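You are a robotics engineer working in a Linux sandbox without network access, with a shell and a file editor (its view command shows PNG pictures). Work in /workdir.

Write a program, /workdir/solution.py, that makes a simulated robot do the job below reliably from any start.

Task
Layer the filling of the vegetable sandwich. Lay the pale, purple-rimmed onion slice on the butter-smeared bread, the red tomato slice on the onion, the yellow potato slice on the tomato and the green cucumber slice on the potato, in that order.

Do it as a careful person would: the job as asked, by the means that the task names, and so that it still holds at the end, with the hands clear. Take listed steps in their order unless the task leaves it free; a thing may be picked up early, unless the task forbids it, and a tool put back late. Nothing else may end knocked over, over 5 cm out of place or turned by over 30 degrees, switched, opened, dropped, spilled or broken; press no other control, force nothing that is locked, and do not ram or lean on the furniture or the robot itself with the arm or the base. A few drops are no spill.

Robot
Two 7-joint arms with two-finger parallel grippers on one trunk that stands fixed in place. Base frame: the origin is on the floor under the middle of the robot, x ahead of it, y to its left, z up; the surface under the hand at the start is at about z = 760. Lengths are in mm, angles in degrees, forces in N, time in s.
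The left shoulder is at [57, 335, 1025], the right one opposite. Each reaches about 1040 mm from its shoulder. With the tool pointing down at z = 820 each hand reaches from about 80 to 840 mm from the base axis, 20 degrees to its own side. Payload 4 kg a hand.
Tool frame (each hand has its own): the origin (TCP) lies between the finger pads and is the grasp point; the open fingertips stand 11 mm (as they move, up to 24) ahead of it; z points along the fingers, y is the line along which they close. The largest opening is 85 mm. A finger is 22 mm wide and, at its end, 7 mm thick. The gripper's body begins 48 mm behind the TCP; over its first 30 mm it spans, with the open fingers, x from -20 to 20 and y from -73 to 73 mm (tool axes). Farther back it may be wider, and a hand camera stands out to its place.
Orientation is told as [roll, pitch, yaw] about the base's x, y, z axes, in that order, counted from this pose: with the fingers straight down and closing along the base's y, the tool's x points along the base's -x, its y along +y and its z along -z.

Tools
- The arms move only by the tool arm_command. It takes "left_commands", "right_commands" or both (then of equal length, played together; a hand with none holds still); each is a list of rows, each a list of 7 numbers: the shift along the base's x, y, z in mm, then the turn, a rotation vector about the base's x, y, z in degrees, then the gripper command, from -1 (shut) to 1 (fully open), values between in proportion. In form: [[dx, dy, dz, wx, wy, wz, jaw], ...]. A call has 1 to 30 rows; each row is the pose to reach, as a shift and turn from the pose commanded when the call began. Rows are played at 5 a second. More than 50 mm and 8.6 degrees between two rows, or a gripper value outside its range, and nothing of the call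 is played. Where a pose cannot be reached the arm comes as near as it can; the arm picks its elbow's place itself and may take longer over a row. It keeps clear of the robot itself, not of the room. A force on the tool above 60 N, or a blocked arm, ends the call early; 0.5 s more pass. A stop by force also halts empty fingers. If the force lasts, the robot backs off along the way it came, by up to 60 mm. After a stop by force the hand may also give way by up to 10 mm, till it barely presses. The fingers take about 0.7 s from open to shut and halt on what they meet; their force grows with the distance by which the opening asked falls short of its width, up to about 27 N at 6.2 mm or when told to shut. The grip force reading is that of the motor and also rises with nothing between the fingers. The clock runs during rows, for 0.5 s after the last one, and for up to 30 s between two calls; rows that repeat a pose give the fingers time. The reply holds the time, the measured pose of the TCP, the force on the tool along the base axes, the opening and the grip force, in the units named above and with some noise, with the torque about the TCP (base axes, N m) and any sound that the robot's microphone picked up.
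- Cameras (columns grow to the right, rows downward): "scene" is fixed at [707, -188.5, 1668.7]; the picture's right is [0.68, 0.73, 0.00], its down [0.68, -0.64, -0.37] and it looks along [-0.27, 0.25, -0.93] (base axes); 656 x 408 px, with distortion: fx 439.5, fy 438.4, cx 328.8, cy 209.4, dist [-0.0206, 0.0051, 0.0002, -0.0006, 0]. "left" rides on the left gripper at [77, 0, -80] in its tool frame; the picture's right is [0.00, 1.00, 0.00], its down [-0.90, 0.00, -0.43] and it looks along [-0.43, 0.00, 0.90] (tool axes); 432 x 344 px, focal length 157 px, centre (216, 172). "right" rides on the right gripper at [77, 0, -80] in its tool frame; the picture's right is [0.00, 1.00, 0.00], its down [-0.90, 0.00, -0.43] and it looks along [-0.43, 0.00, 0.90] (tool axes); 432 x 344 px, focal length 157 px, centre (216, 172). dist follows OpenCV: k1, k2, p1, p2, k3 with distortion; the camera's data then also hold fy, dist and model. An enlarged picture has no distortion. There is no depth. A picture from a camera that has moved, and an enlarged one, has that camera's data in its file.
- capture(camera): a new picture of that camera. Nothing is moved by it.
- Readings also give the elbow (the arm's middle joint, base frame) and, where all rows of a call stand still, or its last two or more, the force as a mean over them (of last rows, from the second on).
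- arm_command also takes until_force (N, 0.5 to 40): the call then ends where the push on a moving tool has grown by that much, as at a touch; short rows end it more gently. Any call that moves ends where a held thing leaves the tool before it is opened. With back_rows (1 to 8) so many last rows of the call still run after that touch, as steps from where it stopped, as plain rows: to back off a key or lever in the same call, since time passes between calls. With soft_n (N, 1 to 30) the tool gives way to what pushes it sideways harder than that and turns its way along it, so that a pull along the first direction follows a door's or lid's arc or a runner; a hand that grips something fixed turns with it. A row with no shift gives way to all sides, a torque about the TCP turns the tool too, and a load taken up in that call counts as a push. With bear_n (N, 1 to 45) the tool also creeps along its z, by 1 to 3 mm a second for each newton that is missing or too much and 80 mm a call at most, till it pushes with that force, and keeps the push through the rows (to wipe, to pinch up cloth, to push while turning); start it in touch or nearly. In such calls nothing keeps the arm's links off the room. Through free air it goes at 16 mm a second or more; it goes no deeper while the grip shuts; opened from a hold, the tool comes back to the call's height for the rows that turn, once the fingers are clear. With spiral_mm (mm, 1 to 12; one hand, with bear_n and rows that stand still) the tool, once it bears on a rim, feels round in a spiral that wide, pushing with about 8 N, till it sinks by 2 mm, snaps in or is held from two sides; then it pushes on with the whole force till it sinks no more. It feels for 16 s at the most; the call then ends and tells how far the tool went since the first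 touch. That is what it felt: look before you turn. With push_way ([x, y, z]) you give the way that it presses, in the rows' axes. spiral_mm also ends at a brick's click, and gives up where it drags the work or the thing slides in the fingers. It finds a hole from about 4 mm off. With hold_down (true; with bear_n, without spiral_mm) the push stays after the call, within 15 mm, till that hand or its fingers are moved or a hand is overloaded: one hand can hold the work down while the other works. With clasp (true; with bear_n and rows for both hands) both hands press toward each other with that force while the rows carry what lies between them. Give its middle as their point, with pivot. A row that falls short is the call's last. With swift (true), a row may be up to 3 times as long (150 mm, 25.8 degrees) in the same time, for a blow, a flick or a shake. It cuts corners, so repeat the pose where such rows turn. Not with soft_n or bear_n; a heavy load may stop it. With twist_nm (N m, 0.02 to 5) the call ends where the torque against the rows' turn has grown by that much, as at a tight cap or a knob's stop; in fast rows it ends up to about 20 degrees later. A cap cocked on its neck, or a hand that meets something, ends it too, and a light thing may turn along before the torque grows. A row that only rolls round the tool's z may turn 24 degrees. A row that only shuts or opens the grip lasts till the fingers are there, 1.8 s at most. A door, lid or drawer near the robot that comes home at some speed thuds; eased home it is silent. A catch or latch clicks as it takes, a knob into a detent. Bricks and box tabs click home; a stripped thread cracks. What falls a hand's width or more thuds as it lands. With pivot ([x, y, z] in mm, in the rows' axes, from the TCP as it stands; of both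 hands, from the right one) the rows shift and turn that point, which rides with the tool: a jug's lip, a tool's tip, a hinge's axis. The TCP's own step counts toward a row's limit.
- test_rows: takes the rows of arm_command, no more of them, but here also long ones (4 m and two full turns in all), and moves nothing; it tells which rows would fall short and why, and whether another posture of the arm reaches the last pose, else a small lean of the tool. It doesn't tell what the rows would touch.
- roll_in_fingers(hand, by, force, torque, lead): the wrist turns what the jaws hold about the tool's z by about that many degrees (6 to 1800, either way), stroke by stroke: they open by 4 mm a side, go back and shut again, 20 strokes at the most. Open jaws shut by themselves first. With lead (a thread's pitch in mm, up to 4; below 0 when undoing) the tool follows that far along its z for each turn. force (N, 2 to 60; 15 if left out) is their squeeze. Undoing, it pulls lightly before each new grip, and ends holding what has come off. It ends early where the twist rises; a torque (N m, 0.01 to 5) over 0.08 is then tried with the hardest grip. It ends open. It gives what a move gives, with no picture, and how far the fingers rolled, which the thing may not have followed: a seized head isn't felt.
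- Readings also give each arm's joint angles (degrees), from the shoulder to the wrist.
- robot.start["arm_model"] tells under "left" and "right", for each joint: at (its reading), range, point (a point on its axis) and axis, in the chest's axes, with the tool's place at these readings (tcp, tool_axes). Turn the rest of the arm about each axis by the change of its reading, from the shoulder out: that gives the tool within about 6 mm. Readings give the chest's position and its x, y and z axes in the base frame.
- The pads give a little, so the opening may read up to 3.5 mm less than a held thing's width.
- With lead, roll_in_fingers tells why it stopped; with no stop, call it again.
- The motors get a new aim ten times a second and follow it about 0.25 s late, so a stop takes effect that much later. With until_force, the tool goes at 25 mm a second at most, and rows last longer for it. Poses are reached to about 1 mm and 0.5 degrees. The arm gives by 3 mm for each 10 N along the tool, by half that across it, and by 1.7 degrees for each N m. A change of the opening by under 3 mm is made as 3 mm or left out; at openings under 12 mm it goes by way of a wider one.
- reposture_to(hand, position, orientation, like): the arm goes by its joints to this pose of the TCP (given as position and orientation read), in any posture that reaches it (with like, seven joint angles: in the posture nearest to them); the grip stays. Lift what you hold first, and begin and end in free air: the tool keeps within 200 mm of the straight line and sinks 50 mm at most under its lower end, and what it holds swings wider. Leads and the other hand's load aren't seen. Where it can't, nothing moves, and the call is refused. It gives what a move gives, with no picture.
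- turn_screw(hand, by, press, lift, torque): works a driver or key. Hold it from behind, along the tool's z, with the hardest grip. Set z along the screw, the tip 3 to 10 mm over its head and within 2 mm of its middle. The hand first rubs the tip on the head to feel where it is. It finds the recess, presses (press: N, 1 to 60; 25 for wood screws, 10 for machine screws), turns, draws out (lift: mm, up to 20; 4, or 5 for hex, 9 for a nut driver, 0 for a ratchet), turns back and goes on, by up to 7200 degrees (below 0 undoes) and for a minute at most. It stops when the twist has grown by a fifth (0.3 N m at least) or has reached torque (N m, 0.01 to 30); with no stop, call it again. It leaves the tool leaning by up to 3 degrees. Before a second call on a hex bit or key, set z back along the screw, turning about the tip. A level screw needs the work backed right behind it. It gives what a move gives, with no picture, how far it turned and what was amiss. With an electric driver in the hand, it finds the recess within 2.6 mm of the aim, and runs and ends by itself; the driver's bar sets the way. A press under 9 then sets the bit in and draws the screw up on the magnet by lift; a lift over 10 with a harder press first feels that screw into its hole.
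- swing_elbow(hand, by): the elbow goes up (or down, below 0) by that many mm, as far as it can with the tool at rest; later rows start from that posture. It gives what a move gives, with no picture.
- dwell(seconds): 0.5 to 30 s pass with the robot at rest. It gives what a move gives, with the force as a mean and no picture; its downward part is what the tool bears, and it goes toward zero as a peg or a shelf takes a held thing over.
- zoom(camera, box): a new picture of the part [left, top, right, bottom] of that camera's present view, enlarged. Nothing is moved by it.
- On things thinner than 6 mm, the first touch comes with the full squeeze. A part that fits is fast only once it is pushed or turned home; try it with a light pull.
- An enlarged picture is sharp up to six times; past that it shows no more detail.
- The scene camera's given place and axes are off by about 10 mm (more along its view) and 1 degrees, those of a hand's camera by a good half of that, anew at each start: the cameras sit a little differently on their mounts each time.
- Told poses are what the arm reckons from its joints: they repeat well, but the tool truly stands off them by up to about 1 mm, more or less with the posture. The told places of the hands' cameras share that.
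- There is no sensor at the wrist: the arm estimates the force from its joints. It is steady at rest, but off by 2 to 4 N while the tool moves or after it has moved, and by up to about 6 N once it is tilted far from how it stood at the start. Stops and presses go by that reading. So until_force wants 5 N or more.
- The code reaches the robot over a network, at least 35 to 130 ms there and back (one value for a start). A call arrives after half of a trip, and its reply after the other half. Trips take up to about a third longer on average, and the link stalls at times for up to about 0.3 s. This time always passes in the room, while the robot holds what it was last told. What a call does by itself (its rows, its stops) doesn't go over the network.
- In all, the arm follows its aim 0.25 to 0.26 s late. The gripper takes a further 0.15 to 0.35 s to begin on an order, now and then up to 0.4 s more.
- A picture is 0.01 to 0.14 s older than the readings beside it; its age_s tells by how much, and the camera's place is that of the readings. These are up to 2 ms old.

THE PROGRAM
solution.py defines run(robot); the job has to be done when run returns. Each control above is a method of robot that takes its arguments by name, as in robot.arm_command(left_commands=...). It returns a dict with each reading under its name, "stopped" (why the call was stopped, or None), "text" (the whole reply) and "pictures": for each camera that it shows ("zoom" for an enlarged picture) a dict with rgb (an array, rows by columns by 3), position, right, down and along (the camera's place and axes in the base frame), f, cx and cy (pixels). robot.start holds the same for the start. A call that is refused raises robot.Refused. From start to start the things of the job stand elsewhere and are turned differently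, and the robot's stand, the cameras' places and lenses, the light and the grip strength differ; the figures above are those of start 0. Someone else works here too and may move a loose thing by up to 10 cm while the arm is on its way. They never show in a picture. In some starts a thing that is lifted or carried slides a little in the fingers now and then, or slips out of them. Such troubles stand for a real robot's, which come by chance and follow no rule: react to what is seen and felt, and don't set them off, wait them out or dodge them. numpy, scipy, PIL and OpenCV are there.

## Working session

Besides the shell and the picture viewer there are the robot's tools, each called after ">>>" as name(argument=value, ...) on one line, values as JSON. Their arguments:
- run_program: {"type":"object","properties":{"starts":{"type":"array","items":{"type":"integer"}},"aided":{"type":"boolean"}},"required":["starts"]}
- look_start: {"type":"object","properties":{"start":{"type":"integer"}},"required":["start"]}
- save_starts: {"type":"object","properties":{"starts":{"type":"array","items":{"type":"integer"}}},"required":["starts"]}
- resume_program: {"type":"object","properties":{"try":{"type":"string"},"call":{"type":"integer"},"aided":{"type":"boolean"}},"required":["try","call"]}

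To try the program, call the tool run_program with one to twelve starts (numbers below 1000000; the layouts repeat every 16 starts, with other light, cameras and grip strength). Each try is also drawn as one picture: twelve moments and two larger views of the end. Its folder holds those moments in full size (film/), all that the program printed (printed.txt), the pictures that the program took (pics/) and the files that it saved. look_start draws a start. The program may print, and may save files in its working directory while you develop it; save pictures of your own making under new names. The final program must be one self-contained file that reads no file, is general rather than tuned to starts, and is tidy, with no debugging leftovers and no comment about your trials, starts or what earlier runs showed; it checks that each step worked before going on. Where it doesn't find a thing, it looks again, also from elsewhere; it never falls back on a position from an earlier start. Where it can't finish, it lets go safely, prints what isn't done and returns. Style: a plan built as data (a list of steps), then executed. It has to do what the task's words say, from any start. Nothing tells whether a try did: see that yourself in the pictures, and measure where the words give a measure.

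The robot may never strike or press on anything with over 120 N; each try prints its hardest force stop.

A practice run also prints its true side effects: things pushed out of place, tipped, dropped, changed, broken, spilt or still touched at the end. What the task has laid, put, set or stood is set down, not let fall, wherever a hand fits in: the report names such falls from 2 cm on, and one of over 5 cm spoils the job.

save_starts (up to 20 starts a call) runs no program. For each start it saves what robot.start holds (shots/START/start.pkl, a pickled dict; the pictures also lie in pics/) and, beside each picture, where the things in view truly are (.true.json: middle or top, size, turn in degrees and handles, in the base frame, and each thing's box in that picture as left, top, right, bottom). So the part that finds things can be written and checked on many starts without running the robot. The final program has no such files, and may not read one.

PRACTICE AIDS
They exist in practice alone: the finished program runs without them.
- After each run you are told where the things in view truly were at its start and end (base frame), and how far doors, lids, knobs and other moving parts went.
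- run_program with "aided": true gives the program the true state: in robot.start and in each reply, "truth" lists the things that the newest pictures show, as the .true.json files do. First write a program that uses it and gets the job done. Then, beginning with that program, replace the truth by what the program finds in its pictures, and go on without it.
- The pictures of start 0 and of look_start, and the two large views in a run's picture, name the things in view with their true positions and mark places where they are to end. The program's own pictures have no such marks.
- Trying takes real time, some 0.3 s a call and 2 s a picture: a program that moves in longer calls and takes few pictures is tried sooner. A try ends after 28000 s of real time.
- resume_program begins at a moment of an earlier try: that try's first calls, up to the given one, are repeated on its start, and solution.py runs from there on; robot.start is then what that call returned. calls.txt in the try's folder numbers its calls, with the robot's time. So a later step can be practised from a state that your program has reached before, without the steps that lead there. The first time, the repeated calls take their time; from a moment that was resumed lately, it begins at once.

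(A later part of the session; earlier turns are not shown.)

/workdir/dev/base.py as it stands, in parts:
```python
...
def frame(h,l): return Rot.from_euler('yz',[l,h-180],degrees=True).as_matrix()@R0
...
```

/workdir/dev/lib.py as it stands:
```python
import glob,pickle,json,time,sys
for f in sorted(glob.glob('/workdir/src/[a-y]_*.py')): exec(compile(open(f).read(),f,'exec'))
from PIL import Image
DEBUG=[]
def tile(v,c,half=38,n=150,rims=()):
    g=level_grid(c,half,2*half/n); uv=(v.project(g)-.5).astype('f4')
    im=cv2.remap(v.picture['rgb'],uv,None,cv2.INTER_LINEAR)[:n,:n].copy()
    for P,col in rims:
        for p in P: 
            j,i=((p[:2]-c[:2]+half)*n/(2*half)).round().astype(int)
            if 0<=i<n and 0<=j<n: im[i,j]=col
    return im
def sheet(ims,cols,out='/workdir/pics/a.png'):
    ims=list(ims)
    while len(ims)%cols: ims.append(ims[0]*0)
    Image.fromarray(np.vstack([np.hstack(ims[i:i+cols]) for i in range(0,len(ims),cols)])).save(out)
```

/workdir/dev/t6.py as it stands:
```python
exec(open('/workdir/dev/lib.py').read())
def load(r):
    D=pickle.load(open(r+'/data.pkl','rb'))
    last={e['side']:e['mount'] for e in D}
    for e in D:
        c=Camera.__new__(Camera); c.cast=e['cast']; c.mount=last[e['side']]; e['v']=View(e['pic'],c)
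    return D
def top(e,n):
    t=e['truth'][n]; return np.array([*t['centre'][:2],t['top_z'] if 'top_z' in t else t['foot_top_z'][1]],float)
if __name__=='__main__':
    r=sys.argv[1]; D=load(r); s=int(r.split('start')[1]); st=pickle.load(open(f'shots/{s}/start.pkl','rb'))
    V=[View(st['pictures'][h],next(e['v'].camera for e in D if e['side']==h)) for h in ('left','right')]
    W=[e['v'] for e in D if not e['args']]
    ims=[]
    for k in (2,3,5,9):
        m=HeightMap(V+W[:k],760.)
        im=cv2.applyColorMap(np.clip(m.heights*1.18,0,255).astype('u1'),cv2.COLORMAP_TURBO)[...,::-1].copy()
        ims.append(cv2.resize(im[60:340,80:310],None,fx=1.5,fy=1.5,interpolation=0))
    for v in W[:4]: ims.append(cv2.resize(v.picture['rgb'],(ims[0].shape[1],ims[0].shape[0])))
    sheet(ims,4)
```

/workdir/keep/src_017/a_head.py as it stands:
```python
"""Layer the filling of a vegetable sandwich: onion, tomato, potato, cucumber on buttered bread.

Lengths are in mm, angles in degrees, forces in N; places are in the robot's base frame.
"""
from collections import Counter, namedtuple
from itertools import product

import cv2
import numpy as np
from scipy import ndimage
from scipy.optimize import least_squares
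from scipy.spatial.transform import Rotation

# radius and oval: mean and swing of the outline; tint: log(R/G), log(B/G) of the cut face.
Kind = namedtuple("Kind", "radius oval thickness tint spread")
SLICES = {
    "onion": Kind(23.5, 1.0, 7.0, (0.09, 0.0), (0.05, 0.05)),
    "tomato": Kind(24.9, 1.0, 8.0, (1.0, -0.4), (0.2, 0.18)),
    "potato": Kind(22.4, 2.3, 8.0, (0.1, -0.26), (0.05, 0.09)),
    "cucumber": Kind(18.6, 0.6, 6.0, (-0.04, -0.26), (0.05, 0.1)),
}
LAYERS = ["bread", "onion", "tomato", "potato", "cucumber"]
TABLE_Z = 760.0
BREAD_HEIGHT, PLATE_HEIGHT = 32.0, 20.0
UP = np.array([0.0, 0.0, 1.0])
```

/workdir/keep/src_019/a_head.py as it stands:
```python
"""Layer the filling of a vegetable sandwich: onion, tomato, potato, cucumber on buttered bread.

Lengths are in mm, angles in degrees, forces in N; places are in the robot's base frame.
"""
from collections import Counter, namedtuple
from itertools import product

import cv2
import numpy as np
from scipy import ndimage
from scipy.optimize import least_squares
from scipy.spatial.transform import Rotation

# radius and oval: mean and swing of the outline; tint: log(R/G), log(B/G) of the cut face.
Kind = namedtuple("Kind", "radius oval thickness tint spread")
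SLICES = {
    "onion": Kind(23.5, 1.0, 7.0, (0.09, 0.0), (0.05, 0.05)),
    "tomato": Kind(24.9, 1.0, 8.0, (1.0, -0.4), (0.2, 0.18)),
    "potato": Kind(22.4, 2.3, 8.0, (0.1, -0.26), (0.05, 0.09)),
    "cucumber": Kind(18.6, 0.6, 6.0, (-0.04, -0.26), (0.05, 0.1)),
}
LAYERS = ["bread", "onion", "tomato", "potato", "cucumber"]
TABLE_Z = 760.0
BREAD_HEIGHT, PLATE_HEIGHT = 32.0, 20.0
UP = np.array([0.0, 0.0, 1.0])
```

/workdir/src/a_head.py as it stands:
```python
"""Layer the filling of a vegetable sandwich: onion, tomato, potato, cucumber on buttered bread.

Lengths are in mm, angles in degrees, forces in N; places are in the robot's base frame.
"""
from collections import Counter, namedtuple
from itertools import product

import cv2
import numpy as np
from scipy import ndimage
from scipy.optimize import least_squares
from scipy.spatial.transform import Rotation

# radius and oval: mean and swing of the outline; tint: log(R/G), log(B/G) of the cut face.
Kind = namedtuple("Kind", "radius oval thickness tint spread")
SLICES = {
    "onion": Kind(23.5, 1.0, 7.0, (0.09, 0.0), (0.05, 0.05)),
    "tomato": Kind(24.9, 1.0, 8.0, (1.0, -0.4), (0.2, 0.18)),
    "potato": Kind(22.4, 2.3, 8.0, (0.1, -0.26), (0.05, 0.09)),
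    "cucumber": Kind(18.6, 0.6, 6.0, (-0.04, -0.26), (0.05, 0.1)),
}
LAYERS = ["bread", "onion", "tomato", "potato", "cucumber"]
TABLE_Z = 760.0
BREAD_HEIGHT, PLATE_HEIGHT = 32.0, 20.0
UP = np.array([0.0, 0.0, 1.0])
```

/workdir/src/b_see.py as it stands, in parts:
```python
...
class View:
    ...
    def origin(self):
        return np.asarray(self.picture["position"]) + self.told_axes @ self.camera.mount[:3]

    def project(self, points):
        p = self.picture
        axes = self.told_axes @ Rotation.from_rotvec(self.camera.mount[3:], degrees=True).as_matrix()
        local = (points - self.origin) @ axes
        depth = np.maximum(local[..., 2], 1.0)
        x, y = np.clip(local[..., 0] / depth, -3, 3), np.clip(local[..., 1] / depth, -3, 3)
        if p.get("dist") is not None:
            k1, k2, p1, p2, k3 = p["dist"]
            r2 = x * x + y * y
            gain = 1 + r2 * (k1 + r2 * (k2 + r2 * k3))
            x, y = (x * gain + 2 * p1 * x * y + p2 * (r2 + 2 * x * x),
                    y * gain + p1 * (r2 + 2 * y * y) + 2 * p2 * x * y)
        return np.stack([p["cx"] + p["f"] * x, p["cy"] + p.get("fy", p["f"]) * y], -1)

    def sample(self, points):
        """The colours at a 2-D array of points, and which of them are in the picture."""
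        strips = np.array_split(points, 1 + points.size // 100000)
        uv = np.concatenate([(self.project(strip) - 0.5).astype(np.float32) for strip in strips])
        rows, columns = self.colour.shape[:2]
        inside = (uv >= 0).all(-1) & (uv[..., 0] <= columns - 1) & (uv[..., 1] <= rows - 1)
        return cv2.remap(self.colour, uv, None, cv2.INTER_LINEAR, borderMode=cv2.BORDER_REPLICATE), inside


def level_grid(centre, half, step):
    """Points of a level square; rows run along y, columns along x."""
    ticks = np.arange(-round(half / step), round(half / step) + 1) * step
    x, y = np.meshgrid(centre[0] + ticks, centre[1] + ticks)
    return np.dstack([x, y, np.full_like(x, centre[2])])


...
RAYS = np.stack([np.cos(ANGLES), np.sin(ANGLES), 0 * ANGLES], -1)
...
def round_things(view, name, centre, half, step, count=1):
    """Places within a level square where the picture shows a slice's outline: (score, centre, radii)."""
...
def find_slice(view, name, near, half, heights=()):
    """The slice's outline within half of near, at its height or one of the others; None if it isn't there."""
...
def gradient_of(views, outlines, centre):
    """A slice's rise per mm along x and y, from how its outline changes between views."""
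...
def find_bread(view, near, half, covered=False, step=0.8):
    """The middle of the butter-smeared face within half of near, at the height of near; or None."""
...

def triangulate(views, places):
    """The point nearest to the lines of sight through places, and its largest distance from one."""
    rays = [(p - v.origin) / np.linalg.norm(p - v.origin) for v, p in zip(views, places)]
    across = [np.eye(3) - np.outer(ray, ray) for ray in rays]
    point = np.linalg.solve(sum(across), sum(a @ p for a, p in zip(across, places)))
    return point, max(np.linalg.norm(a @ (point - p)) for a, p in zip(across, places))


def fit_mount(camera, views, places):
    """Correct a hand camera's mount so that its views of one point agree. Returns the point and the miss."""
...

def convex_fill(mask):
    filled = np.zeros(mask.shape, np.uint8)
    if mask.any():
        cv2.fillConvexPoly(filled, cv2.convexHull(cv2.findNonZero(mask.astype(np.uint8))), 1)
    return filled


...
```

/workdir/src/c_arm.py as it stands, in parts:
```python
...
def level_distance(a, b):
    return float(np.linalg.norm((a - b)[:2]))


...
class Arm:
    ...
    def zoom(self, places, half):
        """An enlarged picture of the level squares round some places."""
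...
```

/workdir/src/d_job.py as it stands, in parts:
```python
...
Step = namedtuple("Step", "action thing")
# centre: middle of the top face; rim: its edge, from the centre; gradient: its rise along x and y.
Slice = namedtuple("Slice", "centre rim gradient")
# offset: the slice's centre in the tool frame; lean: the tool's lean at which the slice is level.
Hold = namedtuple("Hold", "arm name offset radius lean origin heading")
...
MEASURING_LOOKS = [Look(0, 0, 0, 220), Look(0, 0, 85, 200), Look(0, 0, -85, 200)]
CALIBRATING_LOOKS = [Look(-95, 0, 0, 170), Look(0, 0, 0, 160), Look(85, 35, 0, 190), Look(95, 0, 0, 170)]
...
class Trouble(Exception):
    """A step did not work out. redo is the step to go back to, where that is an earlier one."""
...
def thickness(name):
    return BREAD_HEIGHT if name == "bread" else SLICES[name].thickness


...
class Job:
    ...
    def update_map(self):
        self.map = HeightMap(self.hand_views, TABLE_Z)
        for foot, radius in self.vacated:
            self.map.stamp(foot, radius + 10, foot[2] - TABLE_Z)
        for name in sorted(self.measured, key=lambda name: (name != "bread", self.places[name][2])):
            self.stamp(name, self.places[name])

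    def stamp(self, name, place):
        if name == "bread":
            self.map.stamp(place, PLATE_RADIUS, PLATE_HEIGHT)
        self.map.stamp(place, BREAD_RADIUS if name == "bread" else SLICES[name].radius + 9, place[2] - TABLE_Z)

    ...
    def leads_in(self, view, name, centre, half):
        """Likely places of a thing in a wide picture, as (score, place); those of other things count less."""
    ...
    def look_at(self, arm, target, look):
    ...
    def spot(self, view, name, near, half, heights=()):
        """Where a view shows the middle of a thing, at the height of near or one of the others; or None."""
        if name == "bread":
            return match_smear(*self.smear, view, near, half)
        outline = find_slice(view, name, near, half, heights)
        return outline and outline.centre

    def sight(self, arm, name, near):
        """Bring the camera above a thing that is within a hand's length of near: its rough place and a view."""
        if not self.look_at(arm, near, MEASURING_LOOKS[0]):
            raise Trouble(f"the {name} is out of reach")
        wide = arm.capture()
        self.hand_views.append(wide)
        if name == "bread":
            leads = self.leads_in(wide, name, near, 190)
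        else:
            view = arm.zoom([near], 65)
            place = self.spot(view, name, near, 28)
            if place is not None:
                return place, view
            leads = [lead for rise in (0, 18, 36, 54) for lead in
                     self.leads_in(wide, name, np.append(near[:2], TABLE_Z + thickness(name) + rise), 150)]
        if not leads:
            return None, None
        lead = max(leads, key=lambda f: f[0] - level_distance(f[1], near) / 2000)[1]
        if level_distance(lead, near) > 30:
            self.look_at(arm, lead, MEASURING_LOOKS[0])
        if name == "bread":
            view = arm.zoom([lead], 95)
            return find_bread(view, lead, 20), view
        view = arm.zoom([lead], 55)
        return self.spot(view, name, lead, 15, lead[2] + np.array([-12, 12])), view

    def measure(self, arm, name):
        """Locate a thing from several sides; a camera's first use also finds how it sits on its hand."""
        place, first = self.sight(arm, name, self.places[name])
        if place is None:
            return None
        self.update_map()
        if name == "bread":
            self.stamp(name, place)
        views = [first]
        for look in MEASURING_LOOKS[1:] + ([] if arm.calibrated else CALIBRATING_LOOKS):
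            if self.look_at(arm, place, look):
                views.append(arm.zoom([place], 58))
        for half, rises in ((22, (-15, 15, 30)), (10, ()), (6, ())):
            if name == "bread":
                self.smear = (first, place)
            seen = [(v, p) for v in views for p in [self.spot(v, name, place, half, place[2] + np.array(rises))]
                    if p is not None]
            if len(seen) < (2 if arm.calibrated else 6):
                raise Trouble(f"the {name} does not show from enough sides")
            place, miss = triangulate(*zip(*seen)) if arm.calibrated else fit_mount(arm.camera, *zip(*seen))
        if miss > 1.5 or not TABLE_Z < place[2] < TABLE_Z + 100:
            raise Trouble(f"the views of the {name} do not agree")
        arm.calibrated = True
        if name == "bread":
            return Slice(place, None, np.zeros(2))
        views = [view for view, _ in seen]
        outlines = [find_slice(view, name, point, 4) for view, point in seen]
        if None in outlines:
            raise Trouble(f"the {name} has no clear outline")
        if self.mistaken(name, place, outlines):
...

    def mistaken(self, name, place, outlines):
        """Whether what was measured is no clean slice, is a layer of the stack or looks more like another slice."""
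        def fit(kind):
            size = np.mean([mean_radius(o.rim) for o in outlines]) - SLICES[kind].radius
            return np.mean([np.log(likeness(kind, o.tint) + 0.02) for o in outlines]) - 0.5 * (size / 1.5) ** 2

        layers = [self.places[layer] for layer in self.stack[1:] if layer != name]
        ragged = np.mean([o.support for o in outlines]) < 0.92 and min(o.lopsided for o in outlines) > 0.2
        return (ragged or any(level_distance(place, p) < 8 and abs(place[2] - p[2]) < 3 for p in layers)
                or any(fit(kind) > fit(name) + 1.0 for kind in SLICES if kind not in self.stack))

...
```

```bash
cd /workdir && cat > dev/t20.py <<'E'
__name__='x'; exec(open('/workdir/dev/t6.py').read())
# rows of views of dropped slices: run:name:t0:t1
ims=[]
for a in sys.argv[1:]:
    r,n,t0,t1=a.split(':'); D=load('runs/'+r); row=[]
    for e in D:
        if float(t0)<=e['t']<=float(t1) and e['args']:
            T=e['truth'][n]; row.append(tile(e['v'],np.array(T['centre'],float),55,220))
    print(r,T); ims+=(row+[row[0]*0]*4)[:4]
sheet(ims,4)
E
python3 dev/t20.py 019_start321:cucumber:513:525 019_start323:cucumber:477:490 019_start327:tomato:228:242 019_start327:tomato:289:299; grep -E "FAULT|dropped|measure (onion|potato)|hold" runs/019_start32[468]/log.txt | sed -E "s/'err', //; s/'grad', //; s/runs.019_start//; s/.log.txt//" | awk '/FAULT/{n=7} n-->0' | cut -c1-130
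```

```text
019_start321 {'name': 'cucumber slice', 'centre': [419.0, -21.0, 777.0], 'size': [38.0, 36.0, 6.0], 'yaw': 171.0, 'tilt': 152, 'foot_top_z': [763.0, 792.0]}
019_start323 {'name': 'cucumber slice', 'centre': [488.0, 38.0, 780.0], 'size': [38.0, 36.0, 6.0], 'yaw': 36.0, 'tilt': 22, 'foot_top_z': [768.0, 793.0]}
019_start327 {'name': 'tomato slice', 'centre': [543.0, -353.0, 800.0], 'size': [49.0, 50.0, 8.0], 'yaw': -44.0, 'tilt': 12, 'foot_top_z': [789.0, 811.0]}
019_start327 {'name': 'tomato slice', 'centre': [516.0, -343.0, 787.0], 'size': [49.0, 50.0, 8.0], 'yaw': -50.0, 'tilt': 44, 'foot_top_z': [763.0, 810.0]}
324: 130.1 ## FAULT onion ('carry', 1.0, True)
324: 141.3    dropped at [409.8, -68.4, 816.3]
324: 141.3    hold [-4.5, -6.5, 15.9] err [2.4, 4.7, 12.3] gf 0.0 w 45.6 tilt 38
324: 171.8  measure onion None
324: 178.0  measure onion None
324: 235.1  measure onion ([401.1, -70.9, 786.5], [0.1, -0.9, -17.5], [0.44, 0.13], [42.3, 47.6])
324: 308.9  measure onion ([402.3, -71.3, 786.3], [0.3, -1.3, -17.7], [0.36, 0.11], [39.9, 47.7])
324: 565.4 ## FAULT potato ('carry', 0.3, True)
324: 572.0    dropped at [440.9, 55.9, 812.5]
324: 585.2  measure potato ([436.9, 66.0, 774.9], [-1.1, 0.0, -12.1], [0.05, -0.21], [40.7, 48.6])
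324: 650.0    hold [-3.1, -1.7, 14.8] err [0.6, 2.0, -6.8] gf 0.4 w 42.8 tilt 11
324: 652.9    hold [-3.6, -2.1, 14.8] err [0.7, 2.8, -7.2] gf 0.2 w 42.8 tilt 11
324: 668.9  measure potato ([465.5, -33.5, 813.9], [-0.5, 1.5, -2.1], [-0.05, -0.06], [40.8, 49.2])
324: 735.3    hold [0.1, -0.0, 18.9] err [-1.8, 0.8, -0.6] gf 1.1 w 35.2 tilt 1
326: 131.3 ## FAULT onion ('carry', 0.5, False)
326: 138.6    dropped at [511.2, -84.6, 811.6]
326: 156.4  measure onion ([519.8, -110.4, 775.4], [0.8, 0.6, -15.6], [-0.22, 0.29], [43.7, 49.8])
326: 222.6    hold [-1.3, 0.5, 15.7] err [0.1, 1.4, -5.0] gf 0.2 w 49.5 tilt 7
326: 238.4    hold [-1.3, 0.5, 15.7] err [-0.9, 0.0, -4.5] gf 0.2 w 49.5 tilt 7
326: 252.9  measure onion ([460.3, -32.0, 799.7], [-0.7, -0.0, 0.7], [-0.0, 0.02], [45.0, 48.2])
326: 284.5  measure onion ([459.7, -31.8, 799.9], [-1.3, 0.2, 0.9], [-0.0, 0.03], [45.3, 48.8])
326: 449.9 ## FAULT potato ('carry', 0.8, True)
326: 457.4    dropped at [413.0, 8.7, 818.1]
326: 478.3  measure potato ([408.6, 11.4, 790.3], [-1.4, -3.6, -30.7], [0.21, -0.12], [38.0, 49.4])
326: 514.6  measure potato None
326: 522.9  measure potato None
326: 531.2  measure potato ([410.9, 14.0, 788.6], [-1.1, -2.0, -33.4], [0.19, -0.08], [38.7, 48.5])
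326: 685.9  measure potato None
328:  81.8 ## FAULT onion ('moved', (-30, 50))
328:  99.3  measure onion ([808.2, -52.9, 764.6], [-1.8, 0.1, -2.4], [-0.01, -0.0], [45.6, 49.0])
328: 144.3    hold [-7.4, 0.0, 17.0] err [-1.0, 1.0, -0.3] gf 0.5 w 49.5 tilt 1
328: 151.9    hold [-7.4, -0.1, 17.0] err [-0.0, 1.7, 1.9] gf 0.1 w 49.5 tilt 0
328: 167.8  measure onion ([459.9, -81.5, 797.4], [-1.1, 1.5, -1.6], [-0.0, 0.02], [45.0, 48.3])
328: 199.4  measure onion ([460.2, -82.4, 799.3], [-0.8, 0.6, 0.3], [-0.02, 0.01], [45.4, 48.1])
328: 270.7    hold [-0.7, -0.2, 15.4] err [-0.8, 0.9, -0.3] gf 0.8 w 48.0 tilt 1
328: 383.1 ## FAULT potato ('set', 0.5, True)
328: 388.6    dropped at [439.0, -95.6, 830.6]
328: 413.6  measure potato ([395.6, -108.6, 782.4], [0.6, 1.4, -17.6], [0.33, 0.0], [39.1, 48.4])
328: 450.9  measure potato ([395.3, -109.8, 782.6], [0.3, 2.2, -16.4], [0.41, 0.04], [40.6, 45.6])
328: 537.9  measure potato ([395.7, -110.7, 781.8], [0.7, 1.3, -16.2], [0.31, -0.01], [39.8, 49.7])
328: 652.6    hold [2.4, -0.7, 15.9] err [1.2, 1.3, -10.7] gf 0.2 w 41.7 tilt 15
328: 667.0    hold [2.4, -0.7, 15.9] err [1.5, 2.6, -10.7] gf 0.5 w 41.7 tilt 15
```

View /workdir/pics/a.png

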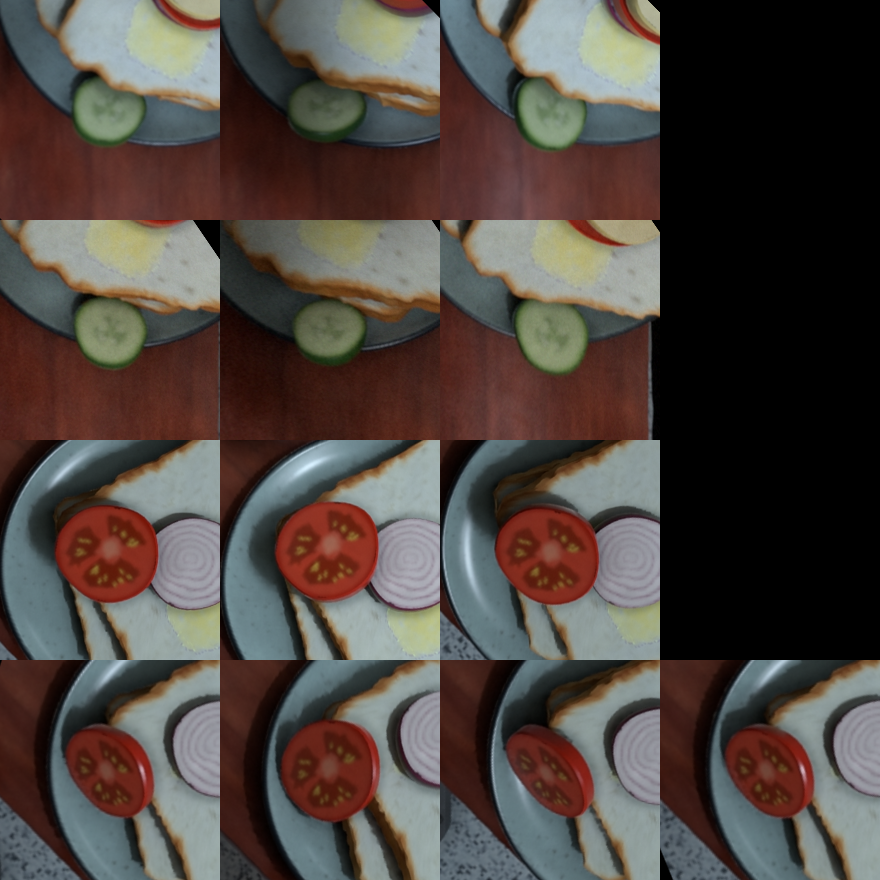

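```bash
cd /workdir && python3 - <<'E'
s=open('src/a_head.py').read()
s=s.replace("from collections import Counter, namedtuple\n","from collections import Counter, namedtuple\nfrom copy import copy\n")
open('src/a_head.py','w').write(s)
s=open('src/b_see.py').read()
s=s.replace('''    def project(self, points):
''','''    def tilted(self, tilt, pivot):
        """The same view in a frame turned about pivot, so that a slice with this tilt lies level in it."""
        view = copy(self)
        view.picture = dict(self.picture, position=turned(self.picture["position"], tilt.inv(), pivot))
        view.told_axes = tilt.inv().as_matrix() @ self.told_axes
        return view

    def project(self, points):
''')
s=s.replace('''def level_grid(centre''','''def turned(point, turn, pivot):
    return pivot + turn.apply(point - pivot)


def level_grid(centre''',1)
s=s.replace('''def convex_fill(mask):''','''def tilt_of(gradient):
    """The turn that gives a level face this rise along x and y."""
    slope = max(np.linalg.norm(gradient), 1e-9)
    return Rotation.from_rotvec(np.array([gradient[1], -gradient[0], 0.0]) * np.arctan(slope) / slope)


TILTS = [tilt_of(np.tan(np.radians(slope)) * ray) for slope, every in ((0, 72), (22, 9), (42, 6), (60, 6))
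         for ray in RAYS[::every, :2]]


def tilted_leads(views, name, near, half):
    """How well a slice at each of the TILTS explains the views, best first: (score, place, tilt)."""
    leads = []
    for tilt in TILTS:
        frames = [view.tilted(tilt, near) for view in views]
        found = [round_things(frame, name, near, half, 1.3) if frame.faces(near) else [] for frame in frames]
        seen = [(frame, f[0][1]) for frame, f in zip(frames, found) if f]
        if len(seen) >= min(len(views), 2):
            place, miss = triangulate(*zip(*seen)) if len(seen) > 1 else (seen[0][1], 0.0)
            leads.append((sum(f[0][0] for f in found if f) / len(views) - 0.02 * miss, turned(place, tilt, near), tilt))
    return sorted(leads, key=lambda lead: -lead[0])


def settle(views, name, place, tilt):
    """Refine a slice's place and tilt till its outlines agree: (place, tilt, outlines, miss), or None."""
    for half in (8, 5, 4, 4, 4):
        frames = [view.tilted(tilt, place) for view in views]
        seen = [(f, o) for f in frames if f.faces(place) for o in [find_slice(f, name, place, half)] if o]
        if len(seen) < 2:
            return None
        frames, outlines = zip(*seen)
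        centre, miss = triangulate(frames, [o.centre for o in outlines])
        place = turned(centre, tilt, place)
        normal = (tilt * tilt_of(gradient_of(frames, outlines, centre))).apply(UP)
        tilt = tilt_of(-normal[:2] / normal[2])
    return place, tilt, outlines, miss


def convex_fill(mask):''')
s=s.replace('''    def sample(self, points):''','''    def faces(self, place):
        """Whether a level face at this place is seen steeply enough to make out its outline."""
        sight = self.origin - place
        return sight[2] > 0.35 * np.linalg.norm(sight)

    def sample(self, points):''')
open('src/b_see.py','w').write(s)
E
cat > dev/t21.py <<'E'
__name__='x'; exec(open('/workdir/dev/t6.py').read())
import re
def cases(pat):
  for r in sorted(glob.glob(pat)):
    D=load(r); L=open(r+'/log.txt').read().splitlines(); last=None
    for l in L:
        m=re.match(r'\s*([\d.]+)\s+sight \w+ (\w+) (\[.*?\]|None)',l)
        if not m or m[2]=='bread': continue
        t=float(m[1]); i=max(k for k,e in enumerate(D) if e['t']<=t+.06); T=D[i]['truth'][m[2]]
        tl=min(T.get('tilt',0),180-T.get('tilt',0))
        if tl>8: yield r,D,i,t,m[2],eval(m[3]),T,tl
def slope(t): return np.degrees(np.arccos(t.apply(UP)[2]))
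if sys.argv[1]=='m':
  for r,D,i,t,n,p,T,tl in cases(sys.argv[2]):
    if p is None: continue
    V=[e['v'] for e in D[i:i+3]]; p=np.array(p); t0=time.time()
    p[2]=max(p[2],780); p=p
    for half in (24,10):
        Ls=tilted_leads(V,n,p,half)
        if Ls: p=Ls[0][1]
    R=[x for x in (settle(V,n,*l[1:]) for l in Ls[:3]) if x]
    print(r[-3:],t,n[:3],'true',tl,'lead %.2f %.0f'%(Ls[0][0],slope(Ls[0][2])) if Ls else None,'|',*['%.0f e%s m%.1f s%.2f n%d |'%(slope(x[1]),np.round(x[0]-x[1].apply(UP)*thickness(n)/2-T['centre']).astype(int),x[3],np.mean([o.support for o in x[2]]),len(x[2])) for x in R],'%.1fs'%(time.time()-t0))
E
python3 dev/t21.py m 'runs/019_*'
```

```text
321 513.1 cuc true 28 lead 0.73 42 | 32 e[-2  0  2] m0.2 s0.94 n3 | 33 e[-2  0  2] m0.3 s0.94 n3 | 23 e[-1  0  2] m0.4 s0.93 n3 | 2.6s
321 548.2 cuc true 27 lead 0.70 42 | 19 e[-2  1  2] m1.0 s0.94 n3 | 14 e[-2  1  3] m1.5 s0.94 n3 | 12 e[-2  1  3] m0.9 s0.94 n3 | 2.5s
321 584.4 cuc true 29 lead 0.74 42 | 29 e[-1  0  1] m0.3 s0.93 n3 | 28 e[-1  0  1] m0.3 s0.93 n3 | 29 e[-1  0  0] m0.3 s0.93 n3 | 2.5s
322 150.6 oni true 28 lead 0.87 22 | 29 e[0 0 0] m0.1 s1.00 n3 | 29 e[0 0 0] m0.1 s1.00 n3 | 29 e[0 0 0] m0.1 s1.00 n3 | 2.8s
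322 533.8 pot true 16 lead 0.77 22 | 17 e[-1  1  0] m0.2 s1.00 n3 | 17 e[-1  1  0] m0.2 s1.00 n3 | 17 e[-1  1  0] m0.2 s1.00 n3 | 2.9s
323 477.4 cuc true 22 lead 0.78 22 | 23 e[0 1 2] m0.3 s1.00 n3 | 23 e[0 1 2] m0.4 s0.99 n3 | 19 e[0 1 2] m0.5 s0.98 n3 | 2.5s
323 524.6 cuc true 35 lead 0.69 42 | 34 e[-1  1  3] m0.7 s1.00 n3 | 26 e[-1  0  4] m0.9 s0.97 n3 | 27 e[-1  0  6] m1.1 s0.94 n3 | 2.5s
323 710.4 cuc true 32 lead 0.72 42 | 33 e[0 1 1] m0.3 s1.00 n3 | 33 e[0 1 1] m0.2 s1.00 n3 | 33 e[0 1 1] m0.3 s1.00 n3 | 2.6s
323 782.2 cuc true 32 lead 0.73 42 | 18 e[0 0 4] m1.1 s0.94 n3 | 22 e[0 1 2] m0.8 s0.99 n3 | 16 e[0 1 5] m1.6 s0.98 n3 | 2.6s
323 975.4 cuc true 29 lead 0.70 42 | 28 e[0 1 2] m0.7 s0.93 n3 | 27 e[0 1 3] m0.9 s0.93 n3 | 16 e[0 1 3] m0.4 s0.92 n3 | 2.7s
323 1149.5 cuc true 28 lead 0.72 42 | 36 e[-1  2  1] m0.6 s0.98 n3 | 35 e[-1  2  1] m0.6 s0.98 n3 | 34 e[-1  2  1] m0.4 s0.99 n3 | 2.5s
324 150.9 oni true 38 lead 0.76 42 | 39 e[ 0 -1 -1] m0.2 s0.99 n3 | 39 e[ 0 -1 -1] m0.2 s0.99 n3 | 39 e[ 0 -1 -1] m0.2 s0.99 n3 | 2.7s
324 159.1 oni true 38 lead 0.74 42 | 38 e[ 0 -1 -1] m0.1 s0.97 n3 | 38 e[ 0 -1 -1] m0.1 s0.98 n3 | 29 e[ 0 -1 -3] m1.2 s0.99 n3 | 2.7s
324 207.2 oni true 38 lead 0.51 42 | 53 e[ 402 -173    4] m0.6 s0.87 n2 | 44 e[ 394 -175   -4] m3.9 s0.88 n3 | 14 e[ 397 -176    1] m5.0 s0.83 n3 | 2.8s
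324 217.6 oni true 38 lead 0.52 42 | 57 e[ 392 -171   17] m0.1 s0.88 n2 | 42 e[ 394 -175  -11] m2.6 s0.84 n3 | 42 e[ 389 -179    9] m0.9 s0.88 n3 | 2.8s
324 229.4 oni true 38 lead 0.76 42 | 38 e[ 0 -1  0] m0.2 s1.00 n3 | 39 e[ 0 -1  0] m0.2 s1.00 n3 | 30 e[ 0 -1 -3] m0.7 s0.98 n3 | 2.7s
324 294.6 oni true 38 lead 0.77 42 | 38 e[-1 -1  0] m0.3 s0.97 n3 | 38 e[-1 -1  0] m0.3 s0.97 n3 | 2.5s
324 303.2 oni true 38 lead 0.79 42 | 38 e[-1 -1 -1] m0.2 s1.00 n3 | 38 e[-1 -1 -1] m0.2 s1.00 n3 | 38 e[-1 -1 -1] m0.2 s1.00 n3 | 2.8s
324 579.3 pot true 23 lead 0.85 22 | 23 e[-1  1  0] m0.3 s1.00 n3 | 23 e[-1  1  0] m0.2 s1.00 n3 | 23 e[-1  1  0] m0.3 s1.00 n3 | 2.8s
326 151.1 oni true 27 lead 0.89 22 | 27 e[1 0 1] m0.2 s1.00 n3 | 27 e[1 0 1] m0.2 s1.00 n3 | 27 e[1 0 1] m0.2 s1.00 n3 | 2.8s
326 464.6 pot true 56 lead 0.68 42 | 55 e[-1  0  1] m0.4 s0.88 n3 | 54 e[-2  1 -1] m0.2 s0.85 n2 | 15 e[-1 -3 -4] m1.6 s0.92 n3 | 2.9s
326 472.8 pot true 56 lead 0.70 42 | 48 e[-1  0 -3] m2.3 s0.91 n3 | 49 e[ 0 -1 -3] m1.8 s0.95 n3 | 32 e[-2 -1 -2] m0.6 s0.90 n2 | 2.9s
326 509.0 pot true 59 lead 0.69 60 | 60 e[-1  1  0] m0.2 s0.82 n3 | 34 e[-1  0 -1] m0.6 s0.92 n3 | 60 e[-1  1  0] m0.1 s0.82 n3 | 2.9s
326 517.2 pot true 59 lead 0.66 42 | 52 e[ 0 -1 -2] m3.0 s0.94 n3 | 26 e[-2  0 -4] m0.5 s0.87 n2 | 9 e[-2 -2 -5] m2.6 s0.91 n3 | 2.9s
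326 525.5 pot true 59 lead 0.65 42 | 49 e[-1  0 -3] m2.0 s0.85 n3 | 25 e[-1 -2 -7] m1.9 s0.88 n3 | 21 e[ 0 -2 -8] m1.4 s0.92 n3 | 2.9s
326 672.0 pot true 71 lead 0.57 60 | 42 e[-1  1  0] m0.0 s0.81 n2 | 24 e[-1 -3  0] m0.1 s0.83 n2 | 24 e[ -1  -3 -10] m0.0 s0.76 n2 | 2.8s
326 680.2 pot true 71 lead 0.54 22 | 16 e[-1 -3 -5] m1.2 s0.83 n3 | 36 e[ 0 -4 -7] m0.0 s0.81 n2 | 23 e[-3 -4 -9] m0.8 s0.79 n3 | 2.9s
326 688.5 pot true 71 lead 0.55 22 | 9 e[ -2  -3 -11] m0.8 s0.90 n2 | 11 e[-2 -2 -9] m0.5 s0.90 n2 | 7 e[-2 -3 -9] m0.7 s0.82 n2 | 2.8s
326 889.3 pot true 74 lead 0.48 42 | 50 e[0 1 0] m0.3 s0.87 n3 | 2.5s
326 897.9 pot true 74 lead 0.49 42 | 50 e[0 1 0] m0.3 s0.86 n2 | 31 e[ 0  1 -2] m0.5 s0.96 n2 | 2.6s
327 228.1 tom true 12 lead 0.78 0 | 16 e[-2  1  1] m0.3 s1.00 n3 | 15 e[-2  1  1] m0.4 s1.00 n3 | 15 e[-2  1  0] m0.4 s1.00 n3 | 2.9s
327 289.5 tom true 44 lead 0.77 42 | 45 e[-1  0 -1] m0.3 s1.00 n3 | 45 e[-1  0 -1] m0.4 s0.97 n3 | 33 e[ 0 -1 -5] m0.8 s0.96 n3 | 2.9s
327 297.7 tom true 44 lead 0.77 42 | 47 e[-1  0  0] m0.3 s1.00 n3 | 48 e[-1  0 -1] m0.4 s1.00 n3 | 40 e[-1 -1 -3] m0.9 s0.96 n3 | 2.9s
327 305.5 tom true 44 lead 0.77 42 | 46 e[-1  0 -1] m0.5 s0.99 n3 | 49 e[-1  1  0] m0.6 s0.96 n3 | 34 e[ 0 -1 -4] m1.2 s0.99 n3 | 2.8s
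327 313.3 tom true 44 lead 0.77 42 | 45 e[-1  0 -2] m0.3 s1.00 n3 | 45 e[-1  0 -2] m0.2 s0.99 n3 | 35 e[ 0 -1 -5] m1.3 s0.97 n3 | 2.9s
327 321.6 tom true 44 lead 0.78 42 | 48 e[-1  0 -1] m0.2 s0.99 n3 | 51 e[-1  0 -2] m0.5 s0.94 n3 | 40 e[-1 -1 -3] m0.7 s0.97 n3 | 2.9s
327 329.4 tom true 44 lead 0.78 42 | 46 e[-1  1 -1] m0.3 s1.00 n3 | 46 e[-1  0 -2] m0.2 s0.98 n3 | 37 e[ 0 -1 -4] m1.4 s0.98 n3 | 2.9s
327 360.7 tom true 44 lead 0.74 42 | 44 e[-1  0 -1] m0.4 s1.00 n3 | 44 e[-1  0 -1] m0.5 s1.00 n3 | 34 e[ 1 -1 -4] m0.9 s1.00 n3 | 2.9s
327 369.1 tom true 44 lead 0.77 42 | 47 e[-1  0  0] m0.3 s0.99 n3 | 47 e[-1  1  0] m0.4 s1.00 n3 | 40 e[-1 -1 -3] m0.7 s0.97 n3 | 3.0s
327 568.1 tom true 39 lead 0.78 42 | 41 e[-1  0 -1] m0.2 s1.00 n3 | 44 e[-1  0 -3] m0.8 s0.94 n3 | 31 e[ 0 -1 -4] m1.0 s0.99 n3 | 3.0s
327 576.2 tom true 39 lead 0.77 42 | 40 e[-1  0 -1] m0.3 s0.99 n3 | 41 e[-1  0 -1] m0.4 s1.00 n3 | 29 e[ 0 -1 -4] m0.8 s0.97 n3 | 2.9s
327 615.0 tom true 39 lead 0.79 42 | 43 e[-1  0  0] m0.2 s1.00 n3 | 48 e[-1  0 -2] m1.3 s0.91 n3 | 36 e[-1 -1 -2] m1.4 s1.00 n3 | 2.9s
328 397.9 pot true 34 lead 0.76 22 | 24 e[ 1  2 -4] m0.2 s0.99 n3 | 21 e[ 1  2 -6] m0.1 s0.99 n3 | 32 e[ 0  2 -4] m0.9 s0.91 n3 | 2.8s
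328 408.1 pot true 34 lead 0.75 22 | 24 e[ 1  2 -4] m0.3 s0.99 n3 | 33 e[ 0  2 -3] m0.9 s0.94 n3 | 22 e[ 1  2 -5] m0.3 s1.00 n3 | 2.8s
328 445.1 pot true 32 lead 0.76 22 | 26 e[ 0  2 -4] m0.5 s0.97 n3 | 27 e[ 0  2 -3] m0.7 s0.99 n3 | 26 e[ 0  2 -4] m0.3 s0.94 n3 | 2.9s
328 524.0 pot true 33 lead 0.75 22 | 28 e[ 0  2 -3] m0.3 s0.93 n3 | 20 e[ 1  2 -5] m0.2 s0.99 n3 | 29 e[ 1  2 -3] m0.5 s0.96 n3 | 2.8s
328 532.2 pot true 33 lead 0.74 22 | 22 e[ 1  2 -5] m0.2 s0.99 n3 | 21 e[ 1  2 -5] m0.2 s0.96 n3 | 21 e[ 1  2 -5] m0.2 s0.98 n3 | 2.8s
```

```bash
cd /workdir && cat >> dev/t21.py <<'E'
if sys.argv[1]=='w':
  class J(Job):
    def __init__(s): s.places={}
  for r,D,i,t,n,p,T,tl in cases(sys.argv[2]):
    e=[e for e in D[:i+1] if not e['args']][-1]; w=e['v']; j=J(); X=np.array(T['centre'])
    near=np.append(w.origin[:2],780)
    if level_distance(near,X)>170: continue
    for k in LAYERS[1:LAYERS.index(n)]: j.places[k]=top(e,k)
    t0=time.time()
    leads=sorted([l for rise in (0,18,36,54) for l in j.leads_in(w,n,np.append(near[:2],760+thickness(n)+rise),150)],key=lambda l:-l[0])
    U=[]
    for s,q in leads:
        if all(np.linalg.norm(w.project(q)-w.project(u[1]))>15 for u in U): U.append((s,q))
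    out=[]
    for s,q in U[:5]:
        L=tilted_leads([w],n,q,12); tk=any(level_distance(q,p)<15 for p in j.places.values())
        out.append('%s%.2f>%.2f'%('*' if level_distance(q,X)<25 else 't' if tk else '',s,L[0][0] if L else 0)+('(z%+.0f)'%(q[2]-X[2]) if level_distance(q,X)<25 else ''))
    print(r[-3:],t,n[:3],tl,*out,'%.1fs'%(time.time()-t0))
E
python3 dev/t21.py w 'runs/019_*' | awk 'NR%2==1 || /^32[346]/'
```

```text
321 513.1 cuc 28 *0.62>0.70(z-11) 0.46>0.46 0.43>0.47 0.37>0.36 0.35>0.35 1.6s
321 584.4 cuc 29 *0.57>0.71(z-12) 0.45>0.47 0.45>0.45 0.40>0.40 0.35>0.37 1.5s
322 533.8 pot 16 *0.75>0.74(z-8) 0.38>0.40 0.36>0.37 0.34>0.39 0.31>0.34 1.6s
323 477.4 cuc 22 *0.75>0.74(z-14) 0.40>0.41 0.39>0.39 0.39>0.39 0.38>0.41 1.4s
323 524.6 cuc 35 *0.64>0.70(z-13) 0.40>0.40 0.40>0.39 0.38>0.40 1.2s
323 710.4 cuc 32 *0.63>0.71(z-12) 0.40>0.40 0.39>0.39 0.39>0.41 0.34>0.35 1.5s
323 782.2 cuc 32 *0.63>0.72(z-12) 0.40>0.40 0.39>0.41 0.39>0.38 0.38>0.37 1.5s
323 975.4 cuc 29 *0.62>0.70(z-12) 0.40>0.40 0.39>0.38 0.38>0.40 0.38>0.40 1.4s
323 1149.5 cuc 28 *0.62>0.70(z-11) 0.40>0.40 0.40>0.42 0.40>0.40 0.39>0.39 1.5s
323 1232.7 cuc 88 *0.41>0.42(z+35) 0.41>0.44 0.40>0.40 0.39>0.40 0.32>0.35 1.4s
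323 1237.2 cuc 88 0.40>0.40 0.40>0.41 0.39>0.39 0.39>0.41 0.33>0.35 1.4s
323 1241.3 cuc 88 0.40>0.40 0.40>0.39 0.39>0.39 0.37>0.40 0.37>0.39 1.4s
323 1267.8 cuc 88 0.42>0.43 0.40>0.40 0.40>0.45 0.39>0.41 0.34>0.36 1.4s
323 1331.2 cuc 88 0.50>0.49 0.43>0.43 0.43>0.44 0.41>0.41 0.41>0.44 1.4s
324 150.9 oni 38 *0.65>0.72(z-17) 0.44>0.47 0.42>0.51 0.40>0.51 0.37>0.46 1.4s
324 159.1 oni 38 *0.65>0.73(z-17) 0.45>0.46 0.41>0.41 0.33>0.50 0.33>0.42 1.4s
324 229.4 oni 38 *0.76>0.77(z-17) 0.44>0.48 0.43>0.44 0.41>0.42 0.30>0.43 1.5s
324 294.6 oni 38 *0.72>0.75(z-17) 0.42>0.49 0.42>0.42 0.38>0.39 0.36>0.50 1.5s
324 303.2 oni 38 *0.74>0.76(z-17) 0.44>0.46 0.42>0.40 0.41>0.48 0.37>0.50 1.5s
324 579.3 pot 23 *0.79>0.79(z-5) 0.39>0.40 0.38>0.42 0.37>0.43 0.33>0.38 1.5s
326 151.1 oni 27 *0.66>0.80(z-6) 0.46>0.48 0.42>0.44 0.39>0.47 1.3s
326 464.6 pot 56 *0.70>0.72(z-24) 0.35>0.34 0.35>0.35 0.34>0.35 0.34>0.34 1.6s
326 472.8 pot 56 *0.70>0.71(z-24) 0.35>0.35 0.34>0.35 0.33>0.39 0.31>0.36 1.5s
326 509.0 pot 59 *0.68>0.70(z-24) 0.36>0.35 0.36>0.37 0.34>0.42 0.33>0.34 1.6s
326 517.2 pot 59 *0.68>0.70(z-24) 0.36>0.37 0.35>0.35 0.34>0.34 0.33>0.34 1.7s
326 525.5 pot 59 *0.68>0.70(z-24) 0.35>0.36 0.34>0.34 0.31>0.32 0.30>0.33 1.7s
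326 672.0 pot 71 0.37>0.38 *0.35>0.58(z-6) 0.35>0.35 0.34>0.34 0.33>0.34 1.7s
326 680.2 pot 71 *0.39>0.59(z-6) 0.36>0.36 0.34>0.35 0.33>0.33 0.29>0.38 1.7s
326 688.5 pot 71 0.36>0.37 *0.35>0.59(z-6) 0.34>0.35 0.32>0.39 0.26>0.33 1.7s
326 889.3 pot 74 *0.47>0.57(z-3) 0.36>0.37 0.34>0.35 0.32>0.36 0.31>0.39 1.6s
326 897.9 pot 74 *0.49>0.56(z+15) 0.35>0.36 0.33>0.35 0.30>0.31 0.29>0.39 1.6s
327 289.5 tom 44 *0.70>0.73(z-19) 0.39>0.50 0.36>0.50 0.31>0.50 0.30>0.46 1.6s
327 305.5 tom 44 *0.69>0.73(z-19) 0.40>0.50 0.38>0.47 0.33>0.50 0.26>0.52 1.6s
327 321.6 tom 44 *0.71>0.74(z-19) 0.40>0.47 0.38>0.52 0.32>0.47 0.28>0.49 1.7s
327 360.7 tom 44 *0.73>0.75(z-19) 0.37>0.50 0.35>0.57 0.32>0.52 0.25>0.49 1.6s
327 568.1 tom 39 *0.77>0.77(z-17) 0.39>0.49 0.34>0.50 0.32>0.50 0.26>0.45 1.7s
327 615.0 tom 39 *0.76>0.76(z-17) t0.41>0.42 0.41>0.47 0.31>0.50 0.30>0.50 1.7s
328 408.1 pot 34 *0.68>0.68(z-15) 0.56>0.58 0.34>0.34 0.33>0.36 0.32>0.33 1.7s
328 524.0 pot 33 *0.72>0.71(z+4) 0.57>0.61 0.35>0.35 0.33>0.32 0.26>0.34 1.7s
```

```bash
cd /workdir && cat > dev/t22.py <<'E'
__name__='x'; exec(open('/workdir/dev/t6.py').read())
import re
def slope(t): return np.degrees(np.arccos(t.apply(UP)[2]))
G=[]
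for r in sorted(glob.glob('runs/01[678]_*/data.pkl')):
    r=r[:-9]; D=load(r); t0=0
    for l in open(r+'/log.txt'):
        m=re.match(r'\s*([\d.]+)\s+sight \w+ (\w+) ',l)
        if m: t0=float(m[1])
        m=re.match(r"\s*([\d.]+)\s+measure (\w+) \((\[.*?\]).*'grad', (\[.*?\])",l)
        if m and m[2]!='bread':
            c=np.array(eval(m[3])); g=np.linalg.norm(eval(m[4])); G.append(g); n=m[2]
            if g>.085:
                V=[e['v'] for e in D if t0-.06<=e['t']<=float(m[1])+.06 and e['args']][-3:]
                Ls=tilted_leads(V,n,c,10); R=[x for x in (settle(V,n,*l[1:]) for l in Ls[:3]) if x]
                print(r[-3:],n[:3],c[2],'g %.2f'%g,'lead %.2f %.0f'%(Ls[0][0],slope(Ls[0][2])),*['| %.0f z%.1f m%.1f s%.2f'%(slope(x[1]),x[0][2],x[3],np.mean([o.support for o in x[2]])) for x in R],flush=True)
print(np.percentile(G,[50,90,95,99,100]),len(G))
E
python3 dev/t22.py
```

```text
114 pot 814.0 g 0.11 lead 0.76 0 | 6 z814.0 m0.3 s0.98 | 6 z814.0 m0.3 s0.98 | 6 z814.0 m0.3 s0.98
115 cuc 820.9 g 0.09 lead 0.79 22 | 8 z821.5 m0.2 s0.93 | 10 z821.5 m0.4 s0.93 | 12 z821.1 m0.3 s0.93
213 pot 814.6 g 0.10 lead 0.78 0 | 4 z814.1 m0.3 s0.98 | 4 z814.1 m0.4 s0.98 | 5 z814.7 m0.5 s0.99
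215 tom 807.5 g 0.09 lead 0.82 0 | 6 z807.6 m0.4 s1.00 | 6 z807.6 m0.4 s1.00 | 6 z807.6 m0.4 s1.00
217 pot 813.5 g 0.10 lead 0.77 0 | 5 z814.6 m0.5 s0.98 | 5 z814.6 m0.5 s0.98 | 5 z814.6 m0.5 s0.98
300 pot 813.3 g 0.11 lead 0.76 0 | 6 z813.6 m0.3 s0.98 | 5 z814.2 m0.4 s0.97 | 5 z814.3 m0.4 s0.97
301 pot 770.3 g 0.29 lead 0.52 42
301 pot 814.3 g 0.09 lead 0.77 0 | 6 z814.3 m0.4 s0.99 | 6 z814.3 m0.4 s0.99 | 6 z814.3 m0.4 s0.99
304 pot 813.1 g 0.09 lead 0.77 0 | 6 z814.5 m0.3 s0.98 | 6 z814.5 m0.3 s0.98 | 6 z814.5 m0.3 s0.98
306 pot 814.7 g 0.09 lead 0.75 0 | 6 z814.8 m0.5 s0.99 | 5 z814.7 m0.5 s0.99 | 6 z814.7 m0.5 s0.99
308 pot 814.2 g 0.09 lead 0.77 0 | 4 z816.3 m0.3 s0.98 | 4 z816.3 m0.3 s0.98 | 4 z816.3 m0.3 s0.98
309 tom 807.8 g 0.09 lead 0.81 0 | 5 z807.7 m0.3 s1.00 | 4 z807.3 m0.4 s1.00 | 4 z807.7 m0.3 s1.00
311 pot 813.4 g 0.09 lead 0.77 0 | 6 z813.4 m0.6 s0.92 | 6 z813.3 m0.6 s0.92 | 6 z813.4 m0.6 s0.92
311 cuc 820.5 g 0.11 lead 0.79 22 | 2 z820.4 m0.5 s0.94 | 0 z820.5 m0.7 s0.94 | 5 z820.4 m0.4 s0.94
[0.02236068 0.07071068 0.08919467 0.10733882 0.29068884] 227
```

```bash
cd /workdir && python3 - <<'E'
s=open('src/b_see.py').read()
old=s[s.index("def tilted_leads"):s.index("def convex_fill")]
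new='''def tilted_leads(views, name, near, half):
    """How well a slice at each of the TILTS explains the views, best first: (score, place, tilt)."""
    leads = []
    for tilt in TILTS:
        frames = [frame for view in views for frame in [view.tilted(tilt, near)] if frame.faces(near)]
        seen = [(frame, *found[:2]) for frame in frames for found in round_things(frame, name, near, half, 1.3)]
        if len(seen) >= 2:
            frames, scores, places = zip(*seen)
            place, miss = triangulate(frames, places)
            leads.append((sum(scores) / len(views) - 0.02 * miss, turned(place, tilt, near), tilt))
    return sorted(leads, key=lambda lead: -lead[0])


def fit_slice(views, name, place, tilt, rounds):
    """Refine a slice's place and tilt by its outlines. None if fewer than two views show it."""
    for half in [8] + [4] * (rounds - 1):
        frames = [frame for view in views for frame in [view.tilted(tilt, place)] if frame.faces(place)]
        seen = [(frame, outline) for frame in frames for outline in [find_slice(frame, name, place, half)] if outline]
        if len(seen) < 2:
            return None
        frames, outlines = zip(*seen)
        centre, miss = triangulate(frames, [o.centre for o in outlines])
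        place, rim = turned(centre, tilt, place), tilt.apply(np.mean([o.rim for o in outlines], 0))
        normal = (tilt * tilt_of(gradient_of(frames, outlines, centre))).apply(UP)
        gradient = -normal[:2] / normal[2]
        tilt = tilt_of(gradient)
    return Slice(place, rim, gradient, outlines, miss + 4 * (1 - sum(o.support for o in outlines) / len(views)))


def fit_tilted_slice(views, name, near):
    """A slice that leans on something near a place, or None."""
    for half in (24, 10):
        leads = tilted_leads(views, name, near, half)
        if not leads:
            return None
        near = leads[0][1]
    fits = [fit_slice(views, name, place, tilt, 5) for score, place, tilt in leads[:3] if score > 0.55]
    return min(filter(None, fits), key=lambda fit: fit.misfit, default=None)


'''
s=s.replace(old,new)
s=s.replace('''def triangulate(views, places):''','''# centre: middle of the top face; rim: its edge, from the centre; gradient: its rise along x and y;
# misfit: grows as the outlines disagree or have gaps.
Slice = namedtuple("Slice", "centre rim gradient outlines misfit")


def triangulate(views, places):''')
open('src/b_see.py','w').write(s)

s=open('src/d_job.py').read()
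s=s.replace('''# centre: middle of the top face; rim: its edge, from the centre; gradient: its rise along x and y.
Slice = namedtuple("Slice", "centre rim gradient")
''','')
old=s[s.index("        if not leads:\n            return None, None"):s.index("    def mistaken")]
new='''        if not leads:
            return None, None
        score, lead = max(leads, key=lambda f: f[0] - level_distance(f[1], near) / 2000)
        if level_distance(lead, near) > 30:
            self.look_at(arm, lead, MEASURING_LOOKS[0])
        if name == "bread":
            view = arm.zoom([lead], 95)
            return find_bread(view, lead, 20), view
        view = arm.zoom([lead], 55)
        place = self.spot(view, name, lead, 15, lead[2] + np.array([-12, 12]))
        return (lead if place is None and score > 0.45 else place), view

    def converge(self, arm, name, views, place):
        """The place of a level thing on which the views agree, or None. Calibrates a camera on its first use."""
        for half, rises in ((22, (-15, 15, 30)), (10, ()), (6, ())):
            if name == "bread":
                self.smear = (views[0], place)
            seen = [(v, p) for v in views for p in [self.spot(v, name, place, half, place[2] + np.array(rises))]
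                    if p is not None]
            if len(seen) < (2 if arm.calibrated else 6):
                return None
            place, miss = triangulate(*zip(*seen)) if arm.calibrated else fit_mount(arm.camera, *zip(*seen))
        if miss > 1.5 or not TABLE_Z < place[2] < TABLE_Z + 100:
            return None
        arm.calibrated = True
        return place

    def measure(self, arm, name):
        """Locate a thing from several sides. None if it isn't near its last place."""
        rough, first = self.sight(arm, name, self.places[name])
        if rough is None:
            return None
        self.update_map()
        if name == "bread":
            self.stamp(name, rough)
        views = [first]
        for look in MEASURING_LOOKS[1:] + ([] if arm.calibrated else CALIBRATING_LOOKS):
            if self.look_at(arm, rough, look):
                views.append(arm.zoom([rough], 58))
        place, found = self.converge(arm, name, views, rough), None
        if place is not None and name == "bread":
            return Slice(place, None, np.zeros(2), [], 0.0)
        if place is not None:
            found = fit_slice(views, name, place, TILTS[0], 1)
        doubtful = found is None or found.misfit > 1.5 or np.linalg.norm(found.gradient) > 0.12
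        if doubtful and arm.calibrated and name != "bread":
            fits = [found, fit_tilted_slice(views, name, rough if place is None else place)]
            found = min(filter(None, fits), key=lambda fit: fit.misfit, default=None)
        if found is None or found.misfit > 2.5:
            raise Trouble(f"the views of the {name} do not agree")
        return None if self.mistaken(name, found.centre, found.outlines) else found

'''
s=s.replace(old,new)
open('src/d_job.py','w').write(s)
E
grep -n "def sight" -A22 src/d_job.py | head -5
```

```text
229:    def sight(self, arm, name, near):
230-        """Bring the camera above a thing that is within a hand's length of near: its rough place and a view."""
231-        if not self.look_at(arm, near, MEASURING_LOOKS[0]):
232-            raise Trouble(f"the {name} is out of reach")
233-        wide = arm.capture()
```

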